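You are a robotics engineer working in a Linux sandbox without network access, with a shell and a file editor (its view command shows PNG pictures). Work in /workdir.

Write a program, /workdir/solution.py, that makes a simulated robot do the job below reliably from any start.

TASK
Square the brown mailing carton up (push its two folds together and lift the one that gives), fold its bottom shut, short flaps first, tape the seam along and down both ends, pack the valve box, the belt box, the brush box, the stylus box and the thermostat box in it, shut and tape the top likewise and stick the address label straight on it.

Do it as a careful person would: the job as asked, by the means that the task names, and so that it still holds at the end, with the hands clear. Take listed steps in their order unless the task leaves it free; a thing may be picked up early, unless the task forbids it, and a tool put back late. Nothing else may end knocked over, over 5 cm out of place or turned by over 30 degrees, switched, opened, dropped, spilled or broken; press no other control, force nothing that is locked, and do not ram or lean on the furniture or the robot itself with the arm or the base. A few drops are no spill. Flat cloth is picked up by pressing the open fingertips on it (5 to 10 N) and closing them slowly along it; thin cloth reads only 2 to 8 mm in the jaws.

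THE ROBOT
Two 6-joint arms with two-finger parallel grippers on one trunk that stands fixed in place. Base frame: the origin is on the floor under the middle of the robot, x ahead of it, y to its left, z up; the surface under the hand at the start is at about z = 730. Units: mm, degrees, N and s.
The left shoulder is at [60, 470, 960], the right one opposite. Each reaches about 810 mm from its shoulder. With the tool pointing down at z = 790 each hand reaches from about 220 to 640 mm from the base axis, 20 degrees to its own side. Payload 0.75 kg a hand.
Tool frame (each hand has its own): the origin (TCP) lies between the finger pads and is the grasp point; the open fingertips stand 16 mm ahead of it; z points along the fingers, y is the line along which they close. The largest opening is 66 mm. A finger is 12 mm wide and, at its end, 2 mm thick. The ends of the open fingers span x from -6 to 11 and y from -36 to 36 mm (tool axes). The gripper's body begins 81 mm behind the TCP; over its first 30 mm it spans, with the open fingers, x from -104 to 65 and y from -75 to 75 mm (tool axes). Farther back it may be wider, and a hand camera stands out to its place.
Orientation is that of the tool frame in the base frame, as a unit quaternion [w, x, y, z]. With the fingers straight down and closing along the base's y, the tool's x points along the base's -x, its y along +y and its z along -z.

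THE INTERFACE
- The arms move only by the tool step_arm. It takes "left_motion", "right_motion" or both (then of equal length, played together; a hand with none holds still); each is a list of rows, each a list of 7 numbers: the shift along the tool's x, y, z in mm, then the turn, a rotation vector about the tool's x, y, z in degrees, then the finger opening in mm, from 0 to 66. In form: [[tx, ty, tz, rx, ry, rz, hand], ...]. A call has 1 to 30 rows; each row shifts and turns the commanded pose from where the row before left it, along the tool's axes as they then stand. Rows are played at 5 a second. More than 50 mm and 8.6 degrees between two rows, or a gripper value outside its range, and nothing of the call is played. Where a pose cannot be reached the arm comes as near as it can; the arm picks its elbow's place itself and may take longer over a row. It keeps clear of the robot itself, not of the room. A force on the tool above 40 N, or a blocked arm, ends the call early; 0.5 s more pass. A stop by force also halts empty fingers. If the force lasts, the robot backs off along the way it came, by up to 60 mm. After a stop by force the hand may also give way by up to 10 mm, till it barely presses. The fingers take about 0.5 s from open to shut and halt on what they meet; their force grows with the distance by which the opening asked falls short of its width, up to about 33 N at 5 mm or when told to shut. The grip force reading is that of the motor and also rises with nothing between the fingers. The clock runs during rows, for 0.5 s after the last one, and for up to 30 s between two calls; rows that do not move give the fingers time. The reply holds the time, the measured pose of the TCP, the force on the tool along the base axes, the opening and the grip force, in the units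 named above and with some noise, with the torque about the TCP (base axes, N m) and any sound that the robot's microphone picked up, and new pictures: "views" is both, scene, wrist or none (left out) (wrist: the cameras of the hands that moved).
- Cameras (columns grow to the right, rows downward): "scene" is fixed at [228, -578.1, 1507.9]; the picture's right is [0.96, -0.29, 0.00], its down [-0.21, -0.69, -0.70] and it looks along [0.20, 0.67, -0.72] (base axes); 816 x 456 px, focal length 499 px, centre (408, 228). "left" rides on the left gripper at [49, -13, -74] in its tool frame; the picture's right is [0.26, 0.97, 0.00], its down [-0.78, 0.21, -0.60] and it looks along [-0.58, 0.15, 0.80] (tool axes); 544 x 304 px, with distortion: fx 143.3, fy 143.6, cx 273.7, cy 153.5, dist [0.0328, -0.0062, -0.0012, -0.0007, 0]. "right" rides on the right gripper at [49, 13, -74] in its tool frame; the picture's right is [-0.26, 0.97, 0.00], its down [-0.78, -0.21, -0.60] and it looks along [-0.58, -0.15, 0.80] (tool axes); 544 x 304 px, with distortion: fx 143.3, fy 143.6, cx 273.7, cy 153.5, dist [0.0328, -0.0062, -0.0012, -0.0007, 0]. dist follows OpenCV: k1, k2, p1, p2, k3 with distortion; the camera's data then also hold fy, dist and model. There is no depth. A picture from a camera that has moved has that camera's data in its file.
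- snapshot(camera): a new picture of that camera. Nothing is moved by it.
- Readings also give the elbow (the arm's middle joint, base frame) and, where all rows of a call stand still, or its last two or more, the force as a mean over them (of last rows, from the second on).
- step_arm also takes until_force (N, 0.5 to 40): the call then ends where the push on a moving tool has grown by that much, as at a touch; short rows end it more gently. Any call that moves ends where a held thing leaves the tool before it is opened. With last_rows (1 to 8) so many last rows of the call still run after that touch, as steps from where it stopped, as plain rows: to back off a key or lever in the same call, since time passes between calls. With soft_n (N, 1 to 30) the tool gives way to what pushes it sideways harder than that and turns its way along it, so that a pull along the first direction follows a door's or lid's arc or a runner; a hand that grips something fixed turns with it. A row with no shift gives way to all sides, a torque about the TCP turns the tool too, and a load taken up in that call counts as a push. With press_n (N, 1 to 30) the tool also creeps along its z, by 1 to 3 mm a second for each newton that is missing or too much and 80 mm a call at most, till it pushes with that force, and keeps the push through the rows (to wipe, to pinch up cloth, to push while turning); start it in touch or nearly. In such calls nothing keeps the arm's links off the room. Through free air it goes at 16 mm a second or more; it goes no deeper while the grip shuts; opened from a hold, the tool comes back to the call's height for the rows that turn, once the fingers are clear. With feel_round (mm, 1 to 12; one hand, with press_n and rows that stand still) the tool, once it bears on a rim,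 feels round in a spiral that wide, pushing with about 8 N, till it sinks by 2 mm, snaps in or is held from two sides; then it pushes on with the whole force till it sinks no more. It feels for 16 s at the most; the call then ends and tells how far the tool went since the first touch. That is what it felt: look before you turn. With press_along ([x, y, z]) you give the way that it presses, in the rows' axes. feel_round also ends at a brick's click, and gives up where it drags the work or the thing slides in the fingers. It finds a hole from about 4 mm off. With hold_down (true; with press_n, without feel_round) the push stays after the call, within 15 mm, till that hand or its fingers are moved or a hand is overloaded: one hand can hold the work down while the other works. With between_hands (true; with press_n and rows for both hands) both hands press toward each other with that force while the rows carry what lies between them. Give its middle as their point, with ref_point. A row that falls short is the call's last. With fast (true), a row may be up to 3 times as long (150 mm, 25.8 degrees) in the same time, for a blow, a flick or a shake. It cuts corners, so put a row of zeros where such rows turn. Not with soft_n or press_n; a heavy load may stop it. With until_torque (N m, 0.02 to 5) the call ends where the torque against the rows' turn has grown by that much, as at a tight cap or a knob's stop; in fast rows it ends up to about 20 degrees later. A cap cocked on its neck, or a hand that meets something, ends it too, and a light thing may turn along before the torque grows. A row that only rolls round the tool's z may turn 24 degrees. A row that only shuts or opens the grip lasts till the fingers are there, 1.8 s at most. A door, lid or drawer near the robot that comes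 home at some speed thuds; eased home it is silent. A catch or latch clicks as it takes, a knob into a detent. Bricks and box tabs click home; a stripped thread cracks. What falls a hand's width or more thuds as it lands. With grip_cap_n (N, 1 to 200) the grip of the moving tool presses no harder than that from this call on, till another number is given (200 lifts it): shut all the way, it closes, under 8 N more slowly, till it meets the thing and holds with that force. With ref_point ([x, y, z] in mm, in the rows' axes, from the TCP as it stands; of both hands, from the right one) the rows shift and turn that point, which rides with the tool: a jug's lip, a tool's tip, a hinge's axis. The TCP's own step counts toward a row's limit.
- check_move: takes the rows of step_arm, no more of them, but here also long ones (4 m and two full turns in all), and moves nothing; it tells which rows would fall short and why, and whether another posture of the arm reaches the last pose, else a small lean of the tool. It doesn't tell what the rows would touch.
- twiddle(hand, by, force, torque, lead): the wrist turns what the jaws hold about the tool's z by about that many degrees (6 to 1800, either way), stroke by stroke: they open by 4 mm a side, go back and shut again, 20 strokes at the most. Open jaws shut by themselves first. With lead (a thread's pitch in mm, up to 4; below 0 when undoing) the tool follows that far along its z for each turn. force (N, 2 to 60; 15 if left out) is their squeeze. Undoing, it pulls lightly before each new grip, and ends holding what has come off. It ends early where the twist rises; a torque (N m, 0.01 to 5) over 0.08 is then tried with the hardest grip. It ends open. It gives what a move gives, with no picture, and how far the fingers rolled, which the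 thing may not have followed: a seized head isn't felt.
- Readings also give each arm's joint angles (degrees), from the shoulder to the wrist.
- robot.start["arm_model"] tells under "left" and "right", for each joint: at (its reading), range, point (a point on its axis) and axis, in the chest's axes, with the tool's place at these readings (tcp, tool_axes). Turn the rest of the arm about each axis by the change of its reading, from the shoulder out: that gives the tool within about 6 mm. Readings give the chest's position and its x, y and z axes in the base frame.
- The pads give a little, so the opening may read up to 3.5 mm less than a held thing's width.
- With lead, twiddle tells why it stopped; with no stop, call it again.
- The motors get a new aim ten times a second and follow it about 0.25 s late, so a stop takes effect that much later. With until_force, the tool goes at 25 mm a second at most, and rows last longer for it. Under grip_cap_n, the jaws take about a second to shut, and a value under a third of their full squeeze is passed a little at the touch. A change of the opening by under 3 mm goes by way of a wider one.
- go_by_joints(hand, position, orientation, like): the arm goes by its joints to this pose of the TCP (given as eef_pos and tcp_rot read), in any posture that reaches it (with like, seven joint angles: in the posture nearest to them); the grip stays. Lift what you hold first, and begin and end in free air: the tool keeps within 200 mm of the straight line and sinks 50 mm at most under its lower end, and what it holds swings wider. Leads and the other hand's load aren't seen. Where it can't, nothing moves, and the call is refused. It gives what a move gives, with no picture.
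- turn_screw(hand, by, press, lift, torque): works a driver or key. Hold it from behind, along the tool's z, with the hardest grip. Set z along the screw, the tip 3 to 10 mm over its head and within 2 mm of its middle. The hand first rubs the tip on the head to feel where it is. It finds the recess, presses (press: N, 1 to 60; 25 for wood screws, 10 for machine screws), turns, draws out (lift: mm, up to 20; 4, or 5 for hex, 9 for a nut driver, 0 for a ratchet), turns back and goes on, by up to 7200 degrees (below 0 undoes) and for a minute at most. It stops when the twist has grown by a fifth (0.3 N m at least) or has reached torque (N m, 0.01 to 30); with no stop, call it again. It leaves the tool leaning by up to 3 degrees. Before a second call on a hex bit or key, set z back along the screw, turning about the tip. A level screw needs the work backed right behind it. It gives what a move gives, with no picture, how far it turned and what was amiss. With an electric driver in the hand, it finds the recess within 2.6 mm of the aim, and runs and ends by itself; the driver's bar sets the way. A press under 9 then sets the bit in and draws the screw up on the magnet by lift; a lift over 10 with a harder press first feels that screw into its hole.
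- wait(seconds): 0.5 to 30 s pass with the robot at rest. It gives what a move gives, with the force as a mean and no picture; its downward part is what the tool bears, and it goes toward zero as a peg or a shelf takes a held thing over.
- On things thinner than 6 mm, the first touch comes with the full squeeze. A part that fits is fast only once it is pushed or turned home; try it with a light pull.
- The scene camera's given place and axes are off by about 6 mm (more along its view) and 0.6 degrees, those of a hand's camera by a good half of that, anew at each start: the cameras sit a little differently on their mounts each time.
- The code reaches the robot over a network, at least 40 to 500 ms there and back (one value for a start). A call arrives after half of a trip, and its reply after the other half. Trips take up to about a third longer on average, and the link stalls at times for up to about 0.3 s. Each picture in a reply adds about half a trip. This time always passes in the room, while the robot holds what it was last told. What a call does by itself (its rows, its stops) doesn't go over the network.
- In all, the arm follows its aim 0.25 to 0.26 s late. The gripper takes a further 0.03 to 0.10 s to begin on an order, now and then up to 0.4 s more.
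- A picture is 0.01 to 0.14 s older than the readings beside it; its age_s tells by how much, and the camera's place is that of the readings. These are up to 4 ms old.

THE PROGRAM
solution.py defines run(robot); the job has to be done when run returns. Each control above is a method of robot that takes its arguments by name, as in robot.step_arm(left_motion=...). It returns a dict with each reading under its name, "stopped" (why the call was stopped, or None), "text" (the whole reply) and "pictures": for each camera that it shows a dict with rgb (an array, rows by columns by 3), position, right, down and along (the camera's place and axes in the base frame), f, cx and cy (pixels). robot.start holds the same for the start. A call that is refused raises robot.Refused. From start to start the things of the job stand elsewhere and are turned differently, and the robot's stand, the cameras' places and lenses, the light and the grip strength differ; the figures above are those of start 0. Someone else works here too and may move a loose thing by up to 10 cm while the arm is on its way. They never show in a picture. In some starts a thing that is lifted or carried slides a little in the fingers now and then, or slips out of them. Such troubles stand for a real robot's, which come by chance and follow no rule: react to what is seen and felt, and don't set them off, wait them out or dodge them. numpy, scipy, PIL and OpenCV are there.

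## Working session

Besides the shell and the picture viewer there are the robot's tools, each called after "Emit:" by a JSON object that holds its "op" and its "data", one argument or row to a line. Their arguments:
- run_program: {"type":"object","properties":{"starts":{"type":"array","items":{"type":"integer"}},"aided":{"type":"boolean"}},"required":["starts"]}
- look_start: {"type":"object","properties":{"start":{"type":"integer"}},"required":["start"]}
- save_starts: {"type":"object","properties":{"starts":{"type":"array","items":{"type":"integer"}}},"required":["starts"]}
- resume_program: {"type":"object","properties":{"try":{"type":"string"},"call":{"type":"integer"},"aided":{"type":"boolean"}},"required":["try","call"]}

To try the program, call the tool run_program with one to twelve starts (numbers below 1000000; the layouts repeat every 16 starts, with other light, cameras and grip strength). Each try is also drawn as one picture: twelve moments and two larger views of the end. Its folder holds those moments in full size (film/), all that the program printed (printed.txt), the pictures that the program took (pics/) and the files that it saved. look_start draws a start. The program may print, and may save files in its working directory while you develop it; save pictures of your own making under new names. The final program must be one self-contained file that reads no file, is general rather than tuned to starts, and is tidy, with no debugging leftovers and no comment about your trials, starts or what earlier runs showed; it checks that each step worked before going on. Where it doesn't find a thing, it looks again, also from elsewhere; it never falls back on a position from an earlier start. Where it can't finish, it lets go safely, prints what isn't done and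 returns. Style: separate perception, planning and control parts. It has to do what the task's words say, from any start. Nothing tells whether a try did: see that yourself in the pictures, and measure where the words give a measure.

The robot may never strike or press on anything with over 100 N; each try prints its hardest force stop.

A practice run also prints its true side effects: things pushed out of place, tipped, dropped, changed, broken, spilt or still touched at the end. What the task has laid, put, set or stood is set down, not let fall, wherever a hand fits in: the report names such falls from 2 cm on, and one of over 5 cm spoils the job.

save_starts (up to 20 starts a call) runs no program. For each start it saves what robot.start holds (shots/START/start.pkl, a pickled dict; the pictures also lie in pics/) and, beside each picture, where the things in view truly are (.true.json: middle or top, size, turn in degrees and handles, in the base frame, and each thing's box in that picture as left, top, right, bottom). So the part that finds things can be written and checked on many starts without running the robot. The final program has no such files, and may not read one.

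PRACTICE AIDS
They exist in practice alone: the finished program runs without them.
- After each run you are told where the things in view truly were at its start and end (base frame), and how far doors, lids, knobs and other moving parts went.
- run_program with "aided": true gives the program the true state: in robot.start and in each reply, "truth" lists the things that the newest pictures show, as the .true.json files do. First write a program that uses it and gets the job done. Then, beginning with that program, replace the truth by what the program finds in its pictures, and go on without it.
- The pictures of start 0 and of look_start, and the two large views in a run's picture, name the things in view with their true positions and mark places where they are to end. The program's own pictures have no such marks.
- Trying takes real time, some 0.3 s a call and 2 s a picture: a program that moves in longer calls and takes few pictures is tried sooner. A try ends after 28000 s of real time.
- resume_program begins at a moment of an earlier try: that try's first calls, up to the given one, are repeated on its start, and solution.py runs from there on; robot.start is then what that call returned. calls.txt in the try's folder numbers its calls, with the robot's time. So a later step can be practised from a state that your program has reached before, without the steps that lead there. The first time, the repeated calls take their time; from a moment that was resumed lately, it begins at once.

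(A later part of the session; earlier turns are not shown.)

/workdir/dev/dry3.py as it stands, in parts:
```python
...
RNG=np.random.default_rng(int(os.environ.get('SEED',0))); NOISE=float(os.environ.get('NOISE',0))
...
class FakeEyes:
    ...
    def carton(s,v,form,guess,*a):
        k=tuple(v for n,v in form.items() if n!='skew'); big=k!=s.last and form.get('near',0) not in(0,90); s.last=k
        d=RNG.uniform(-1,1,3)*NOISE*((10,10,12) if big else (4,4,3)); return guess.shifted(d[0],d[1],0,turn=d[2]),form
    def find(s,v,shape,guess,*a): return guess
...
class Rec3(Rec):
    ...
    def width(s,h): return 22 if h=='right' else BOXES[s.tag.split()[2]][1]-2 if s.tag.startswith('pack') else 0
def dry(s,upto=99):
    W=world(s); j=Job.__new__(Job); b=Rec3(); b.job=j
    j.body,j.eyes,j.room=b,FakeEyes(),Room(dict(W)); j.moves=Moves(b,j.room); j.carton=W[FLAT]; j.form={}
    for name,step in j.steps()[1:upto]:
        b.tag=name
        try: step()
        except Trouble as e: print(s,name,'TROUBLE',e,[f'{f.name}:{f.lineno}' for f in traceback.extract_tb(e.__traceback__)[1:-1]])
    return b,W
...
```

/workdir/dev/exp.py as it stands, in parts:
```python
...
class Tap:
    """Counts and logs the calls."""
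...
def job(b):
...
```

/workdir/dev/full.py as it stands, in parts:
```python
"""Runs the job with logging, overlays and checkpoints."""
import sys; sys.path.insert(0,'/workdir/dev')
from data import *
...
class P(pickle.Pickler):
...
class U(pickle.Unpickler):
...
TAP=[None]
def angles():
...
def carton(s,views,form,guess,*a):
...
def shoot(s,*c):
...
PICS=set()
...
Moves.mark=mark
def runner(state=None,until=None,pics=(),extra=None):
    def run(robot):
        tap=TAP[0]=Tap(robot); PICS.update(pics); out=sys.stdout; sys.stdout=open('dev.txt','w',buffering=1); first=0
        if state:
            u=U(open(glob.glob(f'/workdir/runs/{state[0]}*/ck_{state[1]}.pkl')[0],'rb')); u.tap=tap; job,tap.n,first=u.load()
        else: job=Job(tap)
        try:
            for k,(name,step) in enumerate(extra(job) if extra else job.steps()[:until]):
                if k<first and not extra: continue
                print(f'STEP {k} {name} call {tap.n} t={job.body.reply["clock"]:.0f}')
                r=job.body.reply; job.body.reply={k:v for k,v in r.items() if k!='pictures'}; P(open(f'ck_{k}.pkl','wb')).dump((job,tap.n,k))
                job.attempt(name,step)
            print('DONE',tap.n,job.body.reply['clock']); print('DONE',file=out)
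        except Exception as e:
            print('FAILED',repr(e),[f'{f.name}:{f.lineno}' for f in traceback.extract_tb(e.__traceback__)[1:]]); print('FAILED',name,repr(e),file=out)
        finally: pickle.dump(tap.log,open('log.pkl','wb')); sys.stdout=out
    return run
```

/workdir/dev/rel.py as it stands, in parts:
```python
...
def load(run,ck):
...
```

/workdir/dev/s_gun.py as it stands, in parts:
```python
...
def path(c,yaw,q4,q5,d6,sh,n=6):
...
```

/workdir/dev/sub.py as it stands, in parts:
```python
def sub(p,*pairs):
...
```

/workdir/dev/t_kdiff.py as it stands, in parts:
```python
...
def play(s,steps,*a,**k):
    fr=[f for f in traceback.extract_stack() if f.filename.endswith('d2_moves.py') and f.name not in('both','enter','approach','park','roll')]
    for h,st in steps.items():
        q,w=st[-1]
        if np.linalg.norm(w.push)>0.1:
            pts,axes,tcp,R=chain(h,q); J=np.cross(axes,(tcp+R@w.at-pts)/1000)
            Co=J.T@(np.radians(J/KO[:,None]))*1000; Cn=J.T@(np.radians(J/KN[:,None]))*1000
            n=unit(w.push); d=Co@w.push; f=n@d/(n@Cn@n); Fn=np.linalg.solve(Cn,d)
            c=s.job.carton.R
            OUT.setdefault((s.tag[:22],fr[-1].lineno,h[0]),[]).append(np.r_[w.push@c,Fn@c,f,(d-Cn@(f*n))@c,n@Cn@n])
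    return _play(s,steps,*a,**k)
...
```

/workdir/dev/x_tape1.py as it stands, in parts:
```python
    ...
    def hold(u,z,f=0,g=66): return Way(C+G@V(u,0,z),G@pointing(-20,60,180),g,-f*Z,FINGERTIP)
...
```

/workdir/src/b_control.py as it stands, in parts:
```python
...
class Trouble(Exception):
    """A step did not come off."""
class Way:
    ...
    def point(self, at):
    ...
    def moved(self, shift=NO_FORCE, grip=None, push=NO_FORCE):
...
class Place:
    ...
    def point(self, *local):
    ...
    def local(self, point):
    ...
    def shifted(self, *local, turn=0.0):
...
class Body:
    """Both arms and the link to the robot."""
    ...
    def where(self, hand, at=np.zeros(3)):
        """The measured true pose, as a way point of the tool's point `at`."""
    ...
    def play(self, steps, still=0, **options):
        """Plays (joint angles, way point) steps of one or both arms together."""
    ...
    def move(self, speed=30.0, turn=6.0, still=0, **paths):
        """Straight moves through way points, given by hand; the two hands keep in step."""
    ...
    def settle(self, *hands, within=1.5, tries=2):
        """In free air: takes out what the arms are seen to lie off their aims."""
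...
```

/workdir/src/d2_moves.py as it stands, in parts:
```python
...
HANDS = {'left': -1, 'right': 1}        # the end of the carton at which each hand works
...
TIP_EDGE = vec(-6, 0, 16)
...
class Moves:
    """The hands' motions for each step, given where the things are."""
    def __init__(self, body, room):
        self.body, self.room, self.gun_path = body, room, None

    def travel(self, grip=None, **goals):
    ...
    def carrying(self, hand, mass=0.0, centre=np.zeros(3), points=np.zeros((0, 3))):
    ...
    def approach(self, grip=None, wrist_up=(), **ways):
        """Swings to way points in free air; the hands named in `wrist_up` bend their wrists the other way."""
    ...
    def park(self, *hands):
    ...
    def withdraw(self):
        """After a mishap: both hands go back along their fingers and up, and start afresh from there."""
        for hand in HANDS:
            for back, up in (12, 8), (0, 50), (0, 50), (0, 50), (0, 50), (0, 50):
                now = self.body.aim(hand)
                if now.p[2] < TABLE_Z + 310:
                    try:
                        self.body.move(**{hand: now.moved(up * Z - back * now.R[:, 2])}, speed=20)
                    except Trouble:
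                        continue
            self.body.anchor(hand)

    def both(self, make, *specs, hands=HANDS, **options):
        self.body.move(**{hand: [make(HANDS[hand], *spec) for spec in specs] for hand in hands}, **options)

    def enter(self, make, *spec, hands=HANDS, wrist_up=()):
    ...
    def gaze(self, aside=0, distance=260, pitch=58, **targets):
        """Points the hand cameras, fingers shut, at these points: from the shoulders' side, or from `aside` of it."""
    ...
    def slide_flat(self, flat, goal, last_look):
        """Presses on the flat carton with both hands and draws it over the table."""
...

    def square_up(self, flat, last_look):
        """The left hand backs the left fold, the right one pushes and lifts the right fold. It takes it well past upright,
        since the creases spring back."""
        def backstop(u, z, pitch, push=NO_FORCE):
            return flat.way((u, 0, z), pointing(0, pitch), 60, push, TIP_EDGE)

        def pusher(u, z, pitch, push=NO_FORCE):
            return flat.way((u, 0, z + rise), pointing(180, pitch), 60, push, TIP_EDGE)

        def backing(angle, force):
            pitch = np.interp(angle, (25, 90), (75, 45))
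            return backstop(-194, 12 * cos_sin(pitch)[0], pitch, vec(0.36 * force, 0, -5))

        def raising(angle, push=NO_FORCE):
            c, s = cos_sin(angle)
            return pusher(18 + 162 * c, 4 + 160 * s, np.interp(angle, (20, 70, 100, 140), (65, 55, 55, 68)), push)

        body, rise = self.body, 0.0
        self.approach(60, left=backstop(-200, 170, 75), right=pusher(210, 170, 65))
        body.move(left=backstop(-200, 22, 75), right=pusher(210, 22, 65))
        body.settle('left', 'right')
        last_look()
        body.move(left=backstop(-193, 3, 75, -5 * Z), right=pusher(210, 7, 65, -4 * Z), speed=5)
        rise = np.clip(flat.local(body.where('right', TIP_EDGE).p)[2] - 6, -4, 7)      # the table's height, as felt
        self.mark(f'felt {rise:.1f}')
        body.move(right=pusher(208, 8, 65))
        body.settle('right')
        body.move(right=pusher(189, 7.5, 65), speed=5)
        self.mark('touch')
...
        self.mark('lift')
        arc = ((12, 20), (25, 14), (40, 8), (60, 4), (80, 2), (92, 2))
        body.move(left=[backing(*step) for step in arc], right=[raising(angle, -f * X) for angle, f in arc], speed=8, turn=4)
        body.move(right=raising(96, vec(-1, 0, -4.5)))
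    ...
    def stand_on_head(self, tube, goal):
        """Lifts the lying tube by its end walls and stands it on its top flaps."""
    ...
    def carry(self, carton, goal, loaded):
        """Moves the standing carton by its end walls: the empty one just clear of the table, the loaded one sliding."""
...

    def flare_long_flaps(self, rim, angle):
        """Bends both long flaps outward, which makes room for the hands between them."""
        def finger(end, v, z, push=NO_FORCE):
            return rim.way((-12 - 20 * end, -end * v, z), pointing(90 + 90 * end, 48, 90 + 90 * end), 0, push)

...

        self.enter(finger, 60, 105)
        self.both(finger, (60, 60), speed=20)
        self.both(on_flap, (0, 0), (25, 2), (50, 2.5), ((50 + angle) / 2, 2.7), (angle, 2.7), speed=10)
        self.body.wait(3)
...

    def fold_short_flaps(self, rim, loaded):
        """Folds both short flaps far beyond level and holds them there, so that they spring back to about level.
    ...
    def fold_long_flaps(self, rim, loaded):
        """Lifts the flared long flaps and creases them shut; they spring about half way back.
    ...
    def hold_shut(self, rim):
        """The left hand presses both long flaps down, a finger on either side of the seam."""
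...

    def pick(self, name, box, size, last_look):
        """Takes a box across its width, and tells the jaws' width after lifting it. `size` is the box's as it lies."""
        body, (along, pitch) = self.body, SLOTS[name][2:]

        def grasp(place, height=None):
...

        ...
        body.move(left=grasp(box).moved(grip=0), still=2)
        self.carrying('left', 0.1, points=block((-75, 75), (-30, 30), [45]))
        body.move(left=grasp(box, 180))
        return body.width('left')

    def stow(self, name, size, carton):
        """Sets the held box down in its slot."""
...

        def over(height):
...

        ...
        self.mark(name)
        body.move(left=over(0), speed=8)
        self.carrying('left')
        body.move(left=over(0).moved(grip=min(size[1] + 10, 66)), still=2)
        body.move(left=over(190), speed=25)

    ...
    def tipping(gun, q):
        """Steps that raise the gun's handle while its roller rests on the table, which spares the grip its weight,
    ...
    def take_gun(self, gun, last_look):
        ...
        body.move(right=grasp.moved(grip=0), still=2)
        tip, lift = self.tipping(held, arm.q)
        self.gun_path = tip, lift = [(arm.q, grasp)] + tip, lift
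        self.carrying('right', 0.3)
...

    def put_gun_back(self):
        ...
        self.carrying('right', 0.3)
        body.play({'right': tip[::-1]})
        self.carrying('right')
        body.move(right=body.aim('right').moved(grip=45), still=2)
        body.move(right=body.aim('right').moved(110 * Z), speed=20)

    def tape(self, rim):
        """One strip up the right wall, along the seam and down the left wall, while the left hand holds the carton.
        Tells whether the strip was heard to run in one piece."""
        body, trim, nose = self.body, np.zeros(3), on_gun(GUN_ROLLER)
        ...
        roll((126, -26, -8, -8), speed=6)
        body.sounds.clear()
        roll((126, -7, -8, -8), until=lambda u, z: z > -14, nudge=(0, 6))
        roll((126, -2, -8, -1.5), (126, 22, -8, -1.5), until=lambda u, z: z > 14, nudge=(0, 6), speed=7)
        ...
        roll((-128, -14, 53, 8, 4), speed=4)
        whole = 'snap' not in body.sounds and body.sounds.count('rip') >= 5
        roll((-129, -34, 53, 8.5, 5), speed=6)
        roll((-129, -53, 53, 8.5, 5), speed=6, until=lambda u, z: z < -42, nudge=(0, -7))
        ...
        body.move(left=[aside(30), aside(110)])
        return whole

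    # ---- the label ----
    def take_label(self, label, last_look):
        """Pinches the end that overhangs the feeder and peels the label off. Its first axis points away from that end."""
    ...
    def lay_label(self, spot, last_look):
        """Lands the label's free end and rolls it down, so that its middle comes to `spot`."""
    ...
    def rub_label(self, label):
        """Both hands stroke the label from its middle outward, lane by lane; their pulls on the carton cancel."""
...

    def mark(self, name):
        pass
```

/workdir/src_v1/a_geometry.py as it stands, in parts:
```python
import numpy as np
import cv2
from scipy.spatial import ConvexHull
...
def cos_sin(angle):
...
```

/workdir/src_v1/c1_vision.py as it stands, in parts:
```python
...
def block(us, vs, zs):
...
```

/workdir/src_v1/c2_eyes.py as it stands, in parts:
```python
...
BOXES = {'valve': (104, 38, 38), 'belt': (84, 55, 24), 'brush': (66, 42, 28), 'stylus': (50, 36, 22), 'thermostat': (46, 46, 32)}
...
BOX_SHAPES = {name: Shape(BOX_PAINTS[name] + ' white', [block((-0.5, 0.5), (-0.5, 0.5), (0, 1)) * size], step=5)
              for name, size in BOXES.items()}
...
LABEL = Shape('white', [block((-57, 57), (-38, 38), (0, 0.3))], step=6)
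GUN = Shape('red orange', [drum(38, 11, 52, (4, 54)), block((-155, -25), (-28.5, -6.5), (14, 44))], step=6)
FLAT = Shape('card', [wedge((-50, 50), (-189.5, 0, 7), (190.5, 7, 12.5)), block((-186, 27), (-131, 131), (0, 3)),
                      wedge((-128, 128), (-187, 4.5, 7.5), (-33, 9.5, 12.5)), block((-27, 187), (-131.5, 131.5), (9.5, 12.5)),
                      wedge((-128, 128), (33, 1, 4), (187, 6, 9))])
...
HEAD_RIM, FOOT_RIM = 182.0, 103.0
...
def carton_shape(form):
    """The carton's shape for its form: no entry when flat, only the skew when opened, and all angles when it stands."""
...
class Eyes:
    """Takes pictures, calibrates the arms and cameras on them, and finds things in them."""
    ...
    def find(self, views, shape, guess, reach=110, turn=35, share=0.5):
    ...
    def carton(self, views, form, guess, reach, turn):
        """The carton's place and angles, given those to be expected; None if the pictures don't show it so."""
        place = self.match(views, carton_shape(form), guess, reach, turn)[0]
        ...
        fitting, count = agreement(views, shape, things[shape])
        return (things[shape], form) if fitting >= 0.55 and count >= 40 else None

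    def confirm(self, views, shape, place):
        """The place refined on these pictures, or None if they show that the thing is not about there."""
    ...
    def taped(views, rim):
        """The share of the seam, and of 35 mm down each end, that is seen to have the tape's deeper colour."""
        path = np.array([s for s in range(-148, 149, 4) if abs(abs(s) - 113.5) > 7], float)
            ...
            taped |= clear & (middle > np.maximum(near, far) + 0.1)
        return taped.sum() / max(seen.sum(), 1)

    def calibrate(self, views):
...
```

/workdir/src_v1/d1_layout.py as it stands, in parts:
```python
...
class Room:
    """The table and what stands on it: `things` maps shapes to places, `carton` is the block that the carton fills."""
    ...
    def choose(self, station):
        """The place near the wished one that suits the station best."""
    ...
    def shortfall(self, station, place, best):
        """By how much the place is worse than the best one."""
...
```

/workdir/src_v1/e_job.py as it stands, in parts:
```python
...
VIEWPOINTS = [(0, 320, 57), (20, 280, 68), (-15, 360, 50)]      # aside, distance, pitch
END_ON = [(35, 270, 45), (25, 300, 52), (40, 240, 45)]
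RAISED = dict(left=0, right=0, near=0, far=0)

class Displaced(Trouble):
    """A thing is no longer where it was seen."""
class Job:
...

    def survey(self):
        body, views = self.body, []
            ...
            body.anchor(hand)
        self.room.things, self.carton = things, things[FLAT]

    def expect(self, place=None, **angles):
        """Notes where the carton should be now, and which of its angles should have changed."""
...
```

```bash
cd /workdir/dev; python3 - <<'E'
import re
p='/workdir/src/e_job.py'; s=open(p).read()
head=s[:s.index('class Displaced')]
survey=s[s.index('    def survey(self):'):s.index('    def expect(self')]
new=head+'''class Undone(Trouble):
    """The work of an earlier step has to be done again."""

    def __init__(self, why, step):
        super().__init__(why)
        self.step = step


class Job:
    def __init__(self, robot):
        self.body = Body(robot)
        self.eyes = Eyes(self.body)
        self.room = Room({})
        self.moves = Moves(self.body, self.room)
        self.carton, self.form, self.views = None, {}, []
        self.doubts = []        # the places and forms that the carton may have, if a move on it has not been checked
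        self.packed = set()

    # ---- looking ----

'''+survey.replace("self.room.things, self.carton = things, things[FLAT]","self.room.things, self.doubts = things, [(things[FLAT], {})]")+'''    def expect(self, place, form):
        self.carton, self.form = place, form
        shape = carton_shape(form)
        self.room.carton = (place, shape.low, shape.high)

    def intend(self, place=None, **angles):
        """Notes where the next move is to take the carton, and which of its angles it is to change."""
        self.doubts = [(place or self.carton, {**self.form, **angles}), (self.carton, self.form)]

    def see_carton(self, good=lambda form: True, viewpoints=VIEWPOINTS, hands=tuple(HANDS)):
        """Finds the carton, from ever new viewpoints till it is seen to be `good`, and tells whether it is."""
        options, found = self.doubts or [(self.carton, self.form)], False
        self.expect(*options[0])
        for k, viewpoint in enumerate(viewpoints):
            height = self.room.carton[2][2]
            self.moves.gaze(*viewpoint, **{hand: self.carton.point(60 * HANDS[hand], 0, 0.6 * height) for hand in hands})
            self.views = self.eyes.shoot(*hands)
            seen = self.eyes.likeliest(self.views, options, 60 + 50 * k, 20 + 12 * k)
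            if seen:
                (place, angles), form = seen
                self.expect(place, {**form, **{name: angles[name] for name in angles if name == 'skew'}})
                self.doubts, found = [], True
                if good(angles):
                    return True
        if not found:
            raise Trouble('the carton is not to be seen as it should be')
        return False

    def see(self, hand, shape, reach=120, turn=45):
        """Finds a thing anew with one hand's camera."""
        guess = self.room.things[shape]
        for viewpoint in VIEWPOINTS:
            self.moves.gaze(*viewpoint, **{hand: guess.origin})
            place = self.eyes.find(self.eyes.shoot(hand), shape, guess, reach, turn)
            if place:
                self.room.things[shape] = place
                return place
        raise Trouble('it is not to be seen')

    def last_look(self, shape, place, *cameras):
        """Just before a first touch: the thing's place as seen from close by, if it still is about where it was."""
        seen = self.eyes.confirm(self.eyes.shoot(*cameras), shape, place)
        if seen is None:
            raise Trouble('it has been moved')
        return seen

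    @property
    def rim(self):
        return self.carton.shifted(0, 0, self.form['rim'])

    @property
    def upright(self):
        return self.form.get('rim') == FOOT_RIM

    # ---- the steps ----

    def clear_flat(self):
        """Draws the flat carton to where both hands have room at its folds."""
        spot = self.room.choose(SQUARING)
        for slack in 11, 11, 14, 18:
            if self.room.shortfall(SQUARING, self.carton, spot) < slack:
                return
            self.intend(spot)
            self.moves.slide_flat(self.carton, spot, lambda: self.last_look(FLAT, self.carton, *HANDS))
            self.see_carton()
        raise Trouble('the flat carton does not come to a free place')

    def square(self):
        if not self.form:
            self.clear_flat()
        skew = self.form.get('skew', 90)
        if skew > 12:
            flat = self.carton.shifted(78 - 80 * cos_sin(skew)[1], 0, 0) if self.form else self.carton
            self.intend(flat.shifted(-110, 0, 0), skew=0)
            self.doubts.append((flat.shifted(-50, 0, 0), dict(skew=40)))
            self.moves.square_up(flat, 90 - skew, lambda: self.last_look(FLAT, flat, *HANDS))
            if not self.see_carton(lambda form: form.get('skew', 90) <= 12):
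                raise Trouble('the carton has not stayed square')

    def stand(self):
        if 'rim' not in self.form:
            if self.form.get('skew', 90) > 15:
                raise Undone('the carton has fallen flat', self.square)
            goal = self.room.choose(PACKING)
            self.intend(goal, rim=HEAD_RIM, skew=0, **RAISED)
            self.moves.stand_on_head(self.carton, goal)
            if not self.see_carton(lambda form: 'rim' in form):
                raise Trouble('the carton does not stand')

    def bring(self, station):
        """Moves the standing carton to where the next work can be done. A tube with no flap folded is limp and is spared that."""
        goal, limp = self.room.choose(station), not self.upright and self.form['left'] == 0
        for slack in 10, 15, 25:
            if self.room.shortfall(station, self.carton, goal) < slack + 15 * limp:
                return
            self.intend(goal, skew=0)
            self.moves.carry(self.carton, goal, self.upright)
            self.see_carton()
        raise Trouble('the carton does not come to its place')

    def flare(self):
        self.bring(PACKING)
        angle = 95 if self.upright else 62
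        self.intend(near=-0.55 * angle, far=-0.55 * angle)
        self.moves.flare_long_flaps(self.rim, angle, folded=self.form['near'] > 0)
        if not self.see_carton(lambda form: max(form['near'], form['far']) < 0):
            raise Trouble('a flap has not stayed open')

    def fold_short(self):
        self.bring(PACKING)
        self.intend(left=90, right=90)
        self.moves.fold_short_flaps(self.rim, self.upright)
        self.see_carton()

    def fold_long(self):
        self.bring(PACKING)
        self.intend(near=51, far=51)
        del self.doubts[1:]
        self.moves.fold_long_flaps(self.rim, self.upright)
        if not self.see_carton(lambda form: min(form['near'], form['far']) > 30):
            raise Undone('a long flap is caught on a short one', self.flare)

    def tape(self):
        self.bring(TAPING)
        self.intend()
        self.moves.hold_shut(self.rim)
        self.moves.mark('held')
        self.check_shut()
        gun = self.see('right', GUN)
        self.moves.take_gun(gun, lambda: self.last_look(GUN, gun, 'right'))
        self.moves.tape(self.rim)
        self.moves.park('left')
        self.moves.put_gun_back()
        self.intend(near=90, far=90)
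        del self.doubts[1:]
        if not self.see_carton(lambda form: self.eyes.taped(self.views, self.rim) > 0.7, END_ON):
            self.form.update(near=51, far=51)
            raise Trouble('the tape does not cover the seam and its ends')

    def check_shut(self):
        """With the left hand on the long flaps: both have to lie flat."""
        for viewpoint in VIEWPOINTS:
            self.moves.gaze(*viewpoint, right=self.rim.point(60, 0, -40))
            seen = self.eyes.carton(self.eyes.shoot('right'), {**self.form, 'near': 90, 'far': 90}, self.carton, 20, 10)
            if seen and min(seen[1]['near'], seen[1]['far']) > 55:
                return
        raise Undone('a long flap does not lie flat', self.flare)

    def turn_over(self):
        if not self.upright:
            goal = self.room.choose(PACKING)
            self.intend(goal, rim=FOOT_RIM, skew=0, **RAISED)
            self.moves.turn_over(self.carton, goal)
            if not self.see_carton(lambda form: form['rim'] == FOOT_RIM):
                raise Trouble('the carton is still upside down')

    def pack(self, name):
        if name in self.packed:
            return
        shape, size = BOX_SHAPES[name], BOXES[name]
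        self.bring(PACKING)
        box = self.see('left', shape)
        self.moves.pick(name, box, size, lambda place: self.last_look(shape, place, 'left'))
        del self.room.things[shape]
        self.moves.stow(name, size, self.carton)
        self.packed.add(name)

    def label(self):
        def spot():
            self.see_carton(hands=['left'])
            return self.rim.shifted(0, -41, 1.5)

        self.bring(PACKING)
        label = self.see('right', LABEL)
        self.moves.take_label(label, lambda: self.eyes.confirm(self.eyes.shoot('right'), LABEL, label))
        self.moves.lay_label(self.rim.shifted(0, -41, 1.5), spot)
        self.see_carton()
        self.moves.rub_label(self.rim.shifted(0, -41, 1.5))
        self.see_carton()
        self.eyes.find(self.views, LABEL, self.rim.shifted(0, -41, 2), 50, 40)

    def steps(self):
        def shutting(side):
            return [(f'fold the short {side} flaps', self.fold_short), (f'fold the long {side} flaps', self.fold_long),
                    (f'tape the {side}', self.tape)]

        return [('find the things', self.survey), ('square the carton up', self.square), ('stand it on its top flaps', self.stand),
                ('spread the long bottom flaps', self.flare), *shutting('bottom'),
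                ('turn the carton over', self.turn_over), ('spread the long top flaps', self.flare),
                *((f'pack the {name} box', partial(self.pack, name)) for name in BOXES),
                ('see the packed carton', self.see_carton), *shutting('top'), ('stick the label on', self.label),
                ('clear the hands', self.moves.park)]

    # ---- running the steps ----

    def run(self, at=0):
        """Goes through the steps, and gives the names of those that are left undone."""
        steps = self.steps()
        tries = [0] * len(steps)
        while at < len(steps):
            name, step = steps[at]
            self.moves.begin(at, name)
            try:
                if self.doubts:
                    self.see_carton()
                step()
                at += 1
            except (Trouble, self.body.robot.Refused) as trouble:
                print(f'Trouble with "{name}": {trouble}')
                self.moves.let_go()
                tries[at] += 1
                if tries[at] == 4:
                    break
                if isinstance(trouble, Undone):
                    at = max(k for k in range(at) if steps[k][1] == trouble.step)
        return [name for name, _ in steps[at:]]


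def run(robot):
    undone = Job(robot).run()
    print('Not done: ' + ', '.join(undone) if undone else 'The carton is packed, taped and labelled.')
'''
open(p,'w').write(new)
E
cat > /tmp/e2.py <<'E'
import sys; sys.path.insert(0,'/workdir/dev')
from sub import sub
sub('a_geometry.py',("import numpy as np\n","from functools import partial\n\nimport numpy as np\n"))
sub('c2_eyes.py',
 ('''        """The carton's place and angles, given those to be expected; None if the pictures don't show it so."""''',
  '''        """The carton's place and angles, given those to be expected, and how well they fit; None if the pictures don't show it so."""'''),
 ("return (things[shape], form) if fitting >= 0.55 and count >= 40 else None\n",
  '''return (things[shape], form, fitting) if fitting >= 0.55 and count >= 40 else None

    def likeliest(self, views, options, reach, turn):
        """Of several (place, form) that the carton may have, the best fitting: its place and angles as seen, and the form."""
        found = []
        for guess, form in options:
            seen = self.carton(views, form, guess, reach, turn)
            if seen:
                found.append((seen[2] + 0.08 * (form is options[0][1]), seen[:2], form))
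                if seen[2] > 0.72:
                    break
        return max(found, key=lambda f: f[0])[1:] if found else None
'''),
 ('''        """The share of the seam, and of 35 mm down each end, that is seen to have the tape's deeper colour."""''',
  '''        """The least share, of the seam and of 35 mm down each end, that is seen to have the tape's deeper colour."""'''),
 ("        return taped.sum() / max(seen.sum(), 1)\n","        return min(taped[part].sum() / max(seen[part].sum(), 3) for part in (on_top, path < -113.5, path > 113.5))\n"))
sub('d2_moves.py',
 ("        self.body, self.room, self.gun_path = body, room, None\n","        self.body, self.room = body, room\n        self.gun_path = None        # while the gun is held: the way by which it was lifted\n        self.box_from = None        # while a box is held: the grasp in which it was found\n"),
 ("    def both(self, make",'''    def let_go(self):
        """After a mishap: frees the hands, and puts back what they still hold."""
        body = self.body
        self.withdraw()
        try:
            if self.gun_path and body.width('right') > 15:
                self.park('left')
                self.put_gun_back()
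            if self.box_from and body.width('left') > 15:
                self.approach(left=self.box_from.moved(160 * Z))
                body.move(left=[self.box_from.moved(30 * Z), self.box_from, self.box_from.moved(grip=66)], speed=12, still=2)
                body.move(left=self.box_from.moved(160 * Z))
        except Trouble:
            self.withdraw()
        self.gun_path = self.box_from = None
        self.carrying('left')
        self.carrying('right')

    def both(self, make'''),
 ('''    def square_up(self, flat, last_look):
        """The left hand backs the left fold, the right one pushes and lifts the right fold. It takes it well past upright,
        since the creases spring back."""''','''    def square_up(self, flat, opened, last_look):
        """The left hand backs the left fold, the right one pushes and lifts the right fold, from the angle to which it has `opened`.
        It takes it well past upright, since the creases spring back."""'''),
 ('''        self.approach(60, left=backstop(-200, 170, 75), right=pusher(210, 170, 65))
        body.move(left=backstop(-200, 22, 75), right=pusher(210, 22, 65))
        body.settle('left', 'right')
        last_look()
        body.move(left=backstop(-193, 3, 75, -5 * Z), right=pusher(210, 7, 65, -4 * Z), speed=5)
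        rise = np.clip(flat.local(body.where('right', TIP_EDGE).p)[2] - 6, -4, 7)      # the table's height, as felt
        self.mark(f'felt {rise:.1f}')
        body.move(right=pusher(208, 8, 65))
        body.settle('right')
        body.move(right=pusher(189, 7.5, 65), speed=5)
        self.mark('touch')
        body.move(left=[backing(0, f) for f in (10, 16, 16, 20)], speed=4,
                  right=[pusher(186, z, 65, -f * X) for z, f in ((7.5, 10), (7.5, 16), (16, 16), (22, 20))])
        self.mark('lift')
        arc = ((12, 20), (25, 14), (40, 8), (60, 4), (80, 2), (92, 2))
''','''        if opened:
            self.approach(60, left=backing(opened, 0).moved(190 * Z), right=raising(opened - 15).moved(110 * Z))
            body.move(left=backing(opened, 0), right=raising(opened - 15), speed=12)
        else:
            self.approach(60, left=backstop(-200, 170, 75), right=pusher(210, 170, 65))
            body.move(left=backstop(-200, 22, 75), right=pusher(210, 22, 65))
            body.settle('left', 'right')
            last_look()
            body.move(left=backstop(-193, 3, 75, -5 * Z), right=pusher(210, 7, 65, -4 * Z), speed=5)
            rise = np.clip(flat.local(body.where('right', TIP_EDGE).p)[2] - 6, -4, 7)      # the table's height, as felt
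            self.mark(f'felt {rise:.1f}')
            body.move(right=pusher(208, 8, 65))
            body.settle('right')
            body.move(right=pusher(189, 7.5, 65), speed=5)
            self.mark('touch')
            body.move(left=[backing(0, f) for f in (10, 16, 16, 20)], speed=4,
                      right=[pusher(186, z, 65, -f * X) for z, f in ((7.5, 10), (7.5, 16), (16, 16), (22, 20))])
            self.mark('lift')
        arc = [(angle, f) for angle, f in ((12, 20), (25, 14), (40, 8), (60, 4), (80, 2), (92, 2)) if angle > opened]
'''),
 ("def flare_long_flaps(self, rim, angle):","def flare_long_flaps(self, rim, angle, folded):"),
 ("            return rim.way((-12 - 20 * end, -end * v, z), pointing","            u = np.interp(v, (20, 55), (22 * end, -12 - 20 * end))\n            return rim.way((u, -end * v, z), pointing"),
 ("""        self.enter(finger, 60, 105)
        self.both(finger, (60, 60), speed=20)
""","""        if folded:
            self.enter(finger, 0, 110)
            self.body.settle('left', 'right')
            self.both(finger, (0, 25), (25, 28), (55, 48), speed=8)
        else:
            self.enter(finger, 60, 105)
            self.both(finger, (60, 60), speed=20)
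"""),
 ('''        """Takes a box across its width, and tells the jaws' width after lifting it. `size` is the box's as it lies."""''','''        """Takes a box across its width. `size` is the box's as it lies."""'''),
 ("""        self.carrying('left', 0.1, points=block((-75, 75), (-30, 30), [45]))
        body.move(left=grasp(box, 180))
        return body.width('left')
""","""        self.box_from = grasp(box)
        self.carrying('left', 0.1, points=block((-75, 75), (-30, 30), [45]))
        self.check_grip('left', size[1])
        body.move(left=grasp(box, 180))
"""),
 ("    def pick(self, name,",'''    def check_grip(self, hand, width):
        if not -4.5 < self.body.width(hand) - width < 2.5:
            raise Trouble('it does not lie right in the fingers')

    def pick(self, name,'''),
 ("""        body.move(left=over(0), speed=8)
        self.carrying('left')
""","""        self.check_grip('left', size[1])
        body.move(left=over(0), speed=8)
        self.box_from = None
        self.carrying('left')
"""),
 ("""        tip, lift = self.tipping(held, arm.q)
""","""        if not 19 < body.width('right') < 24:
            body.move(right=grasp.moved(grip=45), still=2)
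            raise Trouble('the handle does not lie right in the fingers')
        tip, lift = self.tipping(held, arm.q)
"""),
 ("""        body.play({'right': tip[::-1]})
        self.carrying('right')
""","""        body.play({'right': tip[::-1]})
        self.gun_path = None
        self.carrying('right')
"""),
 ("""        Tells whether the strip was heard to run in one piece.\"\"\"""","""        \"\"\""""),
 ("        body.sounds.clear()\n",""),
 ("        whole = 'snap' not in body.sounds and body.sounds.count('rip') >= 5\n",""),
 ("        return whole\n",""),
 ("    def mark(self, name):\n        pass\n","    def mark(self, name):\n        pass\n\n    def begin(self, at, name):\n        pass\n"),
)
sub('d2_moves.py',('while the left hand holds the carton.\n        """','while the left hand holds the carton."""'))
s=open('/workdir/dev/full.py').read()
s=s[:s.index('def runner(')]+'''_taped=Eyes.taped
def taped(views,rim):
    r=_taped(views,rim); print('   taped %.2f'%r); return r
Eyes.taped=staticmethod(taped)
class Stop(Exception): pass
def runner(state=None,until=None,pics=(),extra=None,hook=None,patience=99):
    def run(robot):
        tap=TAP[0]=Tap(robot); PICS.update(pics); out=sys.stdout; sys.stdout=open('dev.txt','w',buffering=1); first=0; seen=set(); count=[0]
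        st=state(robot) if callable(state) else state
        if st:
            u=U(open(glob.glob(f'/workdir/runs/{st[0]}*/ck_{st[1]}.pkl')[0],'rb')); u.tap=tap; job,tap.n,first=u.load()
        else: job=Job(tap)
        def begin(m,k,name):
            if until is not None and k>=until: raise Stop()
            print(f'STEP {k} {name} call {tap.n} t={job.body.reply["clock"]:.0f}')
            r=job.body.reply; job.body.reply={k:v for k,v in r.items() if k!='pictures'}; job.views=[]
            P(open(f'ck_{k}.pkl' if k not in seen else f'ck_{k}_{tap.n}.pkl','wb')).dump((job,tap.n,k)); seen.add(k)
            if hook: hook(job,k)
        Moves.begin=begin
        def let_go(m):
            e=sys.exc_info(); print('   at',[f'{f.name}:{f.lineno}' for f in traceback.extract_tb(e[2])[1:]],'call',tap.n); print('trouble',tap.n,str(e[1])[:90],file=out)
            tap.snapshot(camera='scene'); print('  ',angles()); count[0]+=1
            if count[0]>patience: raise Stop()
            return _let_go(m)
        Moves.let_go=let_go
        try:
            if extra: extra(job)
            else: print('UNDONE',len(job.run(first)),file=out)
            print('END',tap.n,job.body.reply['clock'])
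        except Stop: print('STOPPED',tap.n)
        except Exception as e:
            print('FAILED',repr(e),[f'{f.name}:{f.lineno}' for f in traceback.extract_tb(e.__traceback__)[1:]]); print('FAILED',repr(e),file=out)
        finally: pickle.dump(tap.log,open('log.pkl','wb')); sys.stdout=out
    return run
_let_go=Moves.let_go
'''
open('/workdir/dev/full.py','w').write(s)
sub('/workdir/dev/dry3.py',("        d=RNG.uniform(-1,1,3)*NOISE*((10,10,12) if big else (4,4,3)); return guess.shifted(d[0],d[1],0,turn=d[2]),form",
 "        d=RNG.uniform(-1,1,3)*NOISE*((10,10,12) if big else (4,4,3)); return guess.shifted(d[0],d[1],0,turn=d[2]),form,1\n    likeliest=Eyes.likeliest"),
 ("j.carton=W[FLAT]; j.form={}","j.carton=W[FLAT]; j.form={}; j.doubts=[]; j.packed=set(); j.see_carton()"))
E
python3 /tmp/e2.py; NOISE=1 python3 dry3.py 0 4 9 2>&1 | cut -c1-220
```

```text
time 850.0999999999996
square_carton_ square_up r:handle 4=7
fold_long_top_ fold_long_flaps r:slab 4=10
tape_top carry l:slab 4=12
stick_label_on carry l:slab 4=6
```

```bash
cd /workdir/dev; cat > /tmp/e3.py <<'E'
import sys; sys.path.insert(0,'/workdir/dev')
from sub import sub
sub('e_job.py',
 ("        self.doubts = [(place or self.carton, {**self.form, **angles}), (self.carton, self.form)]\n",
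  "        self.doubts = [(place or self.carton, {**self.form, **angles})] + [(self.carton, self.form)] * (place is not None)\n"),
 ("        self.intend(near=51, far=51)\n        del self.doubts[1:]\n","        self.intend(near=51, far=51)\n"),
 ("        self.intend(near=90, far=90)\n        del self.doubts[1:]\n","        self.intend(near=90, far=90)\n"),
 ("        del self.room.things[shape]\n        self.moves.stow(name, size, self.carton)\n","        self.moves.stow(name, size, self.carton)\n        del self.room.things[shape]\n"))
sub('d2_moves.py',("                if now.p[2] < TABLE_Z + 310:\n","                if (now.tcp + np.vstack([FINGERTIP, self.room.carried[hand]]) @ now.R.T)[:, 2].min() < TABLE_Z + 290:\n"))
E
python3 /tmp/e3.py; NOISE=1 python3 dry3.py 0 2>&1 | cut -c1-220; cat > /workdir/solution.py <<'E'
import sys; sys.path.insert(0,'/workdir/dev')
from full import *
run=runner(pics=('held','thermostat','c','e','rolled'),patience=2)
E
```

```text
time 818.599999999999
```

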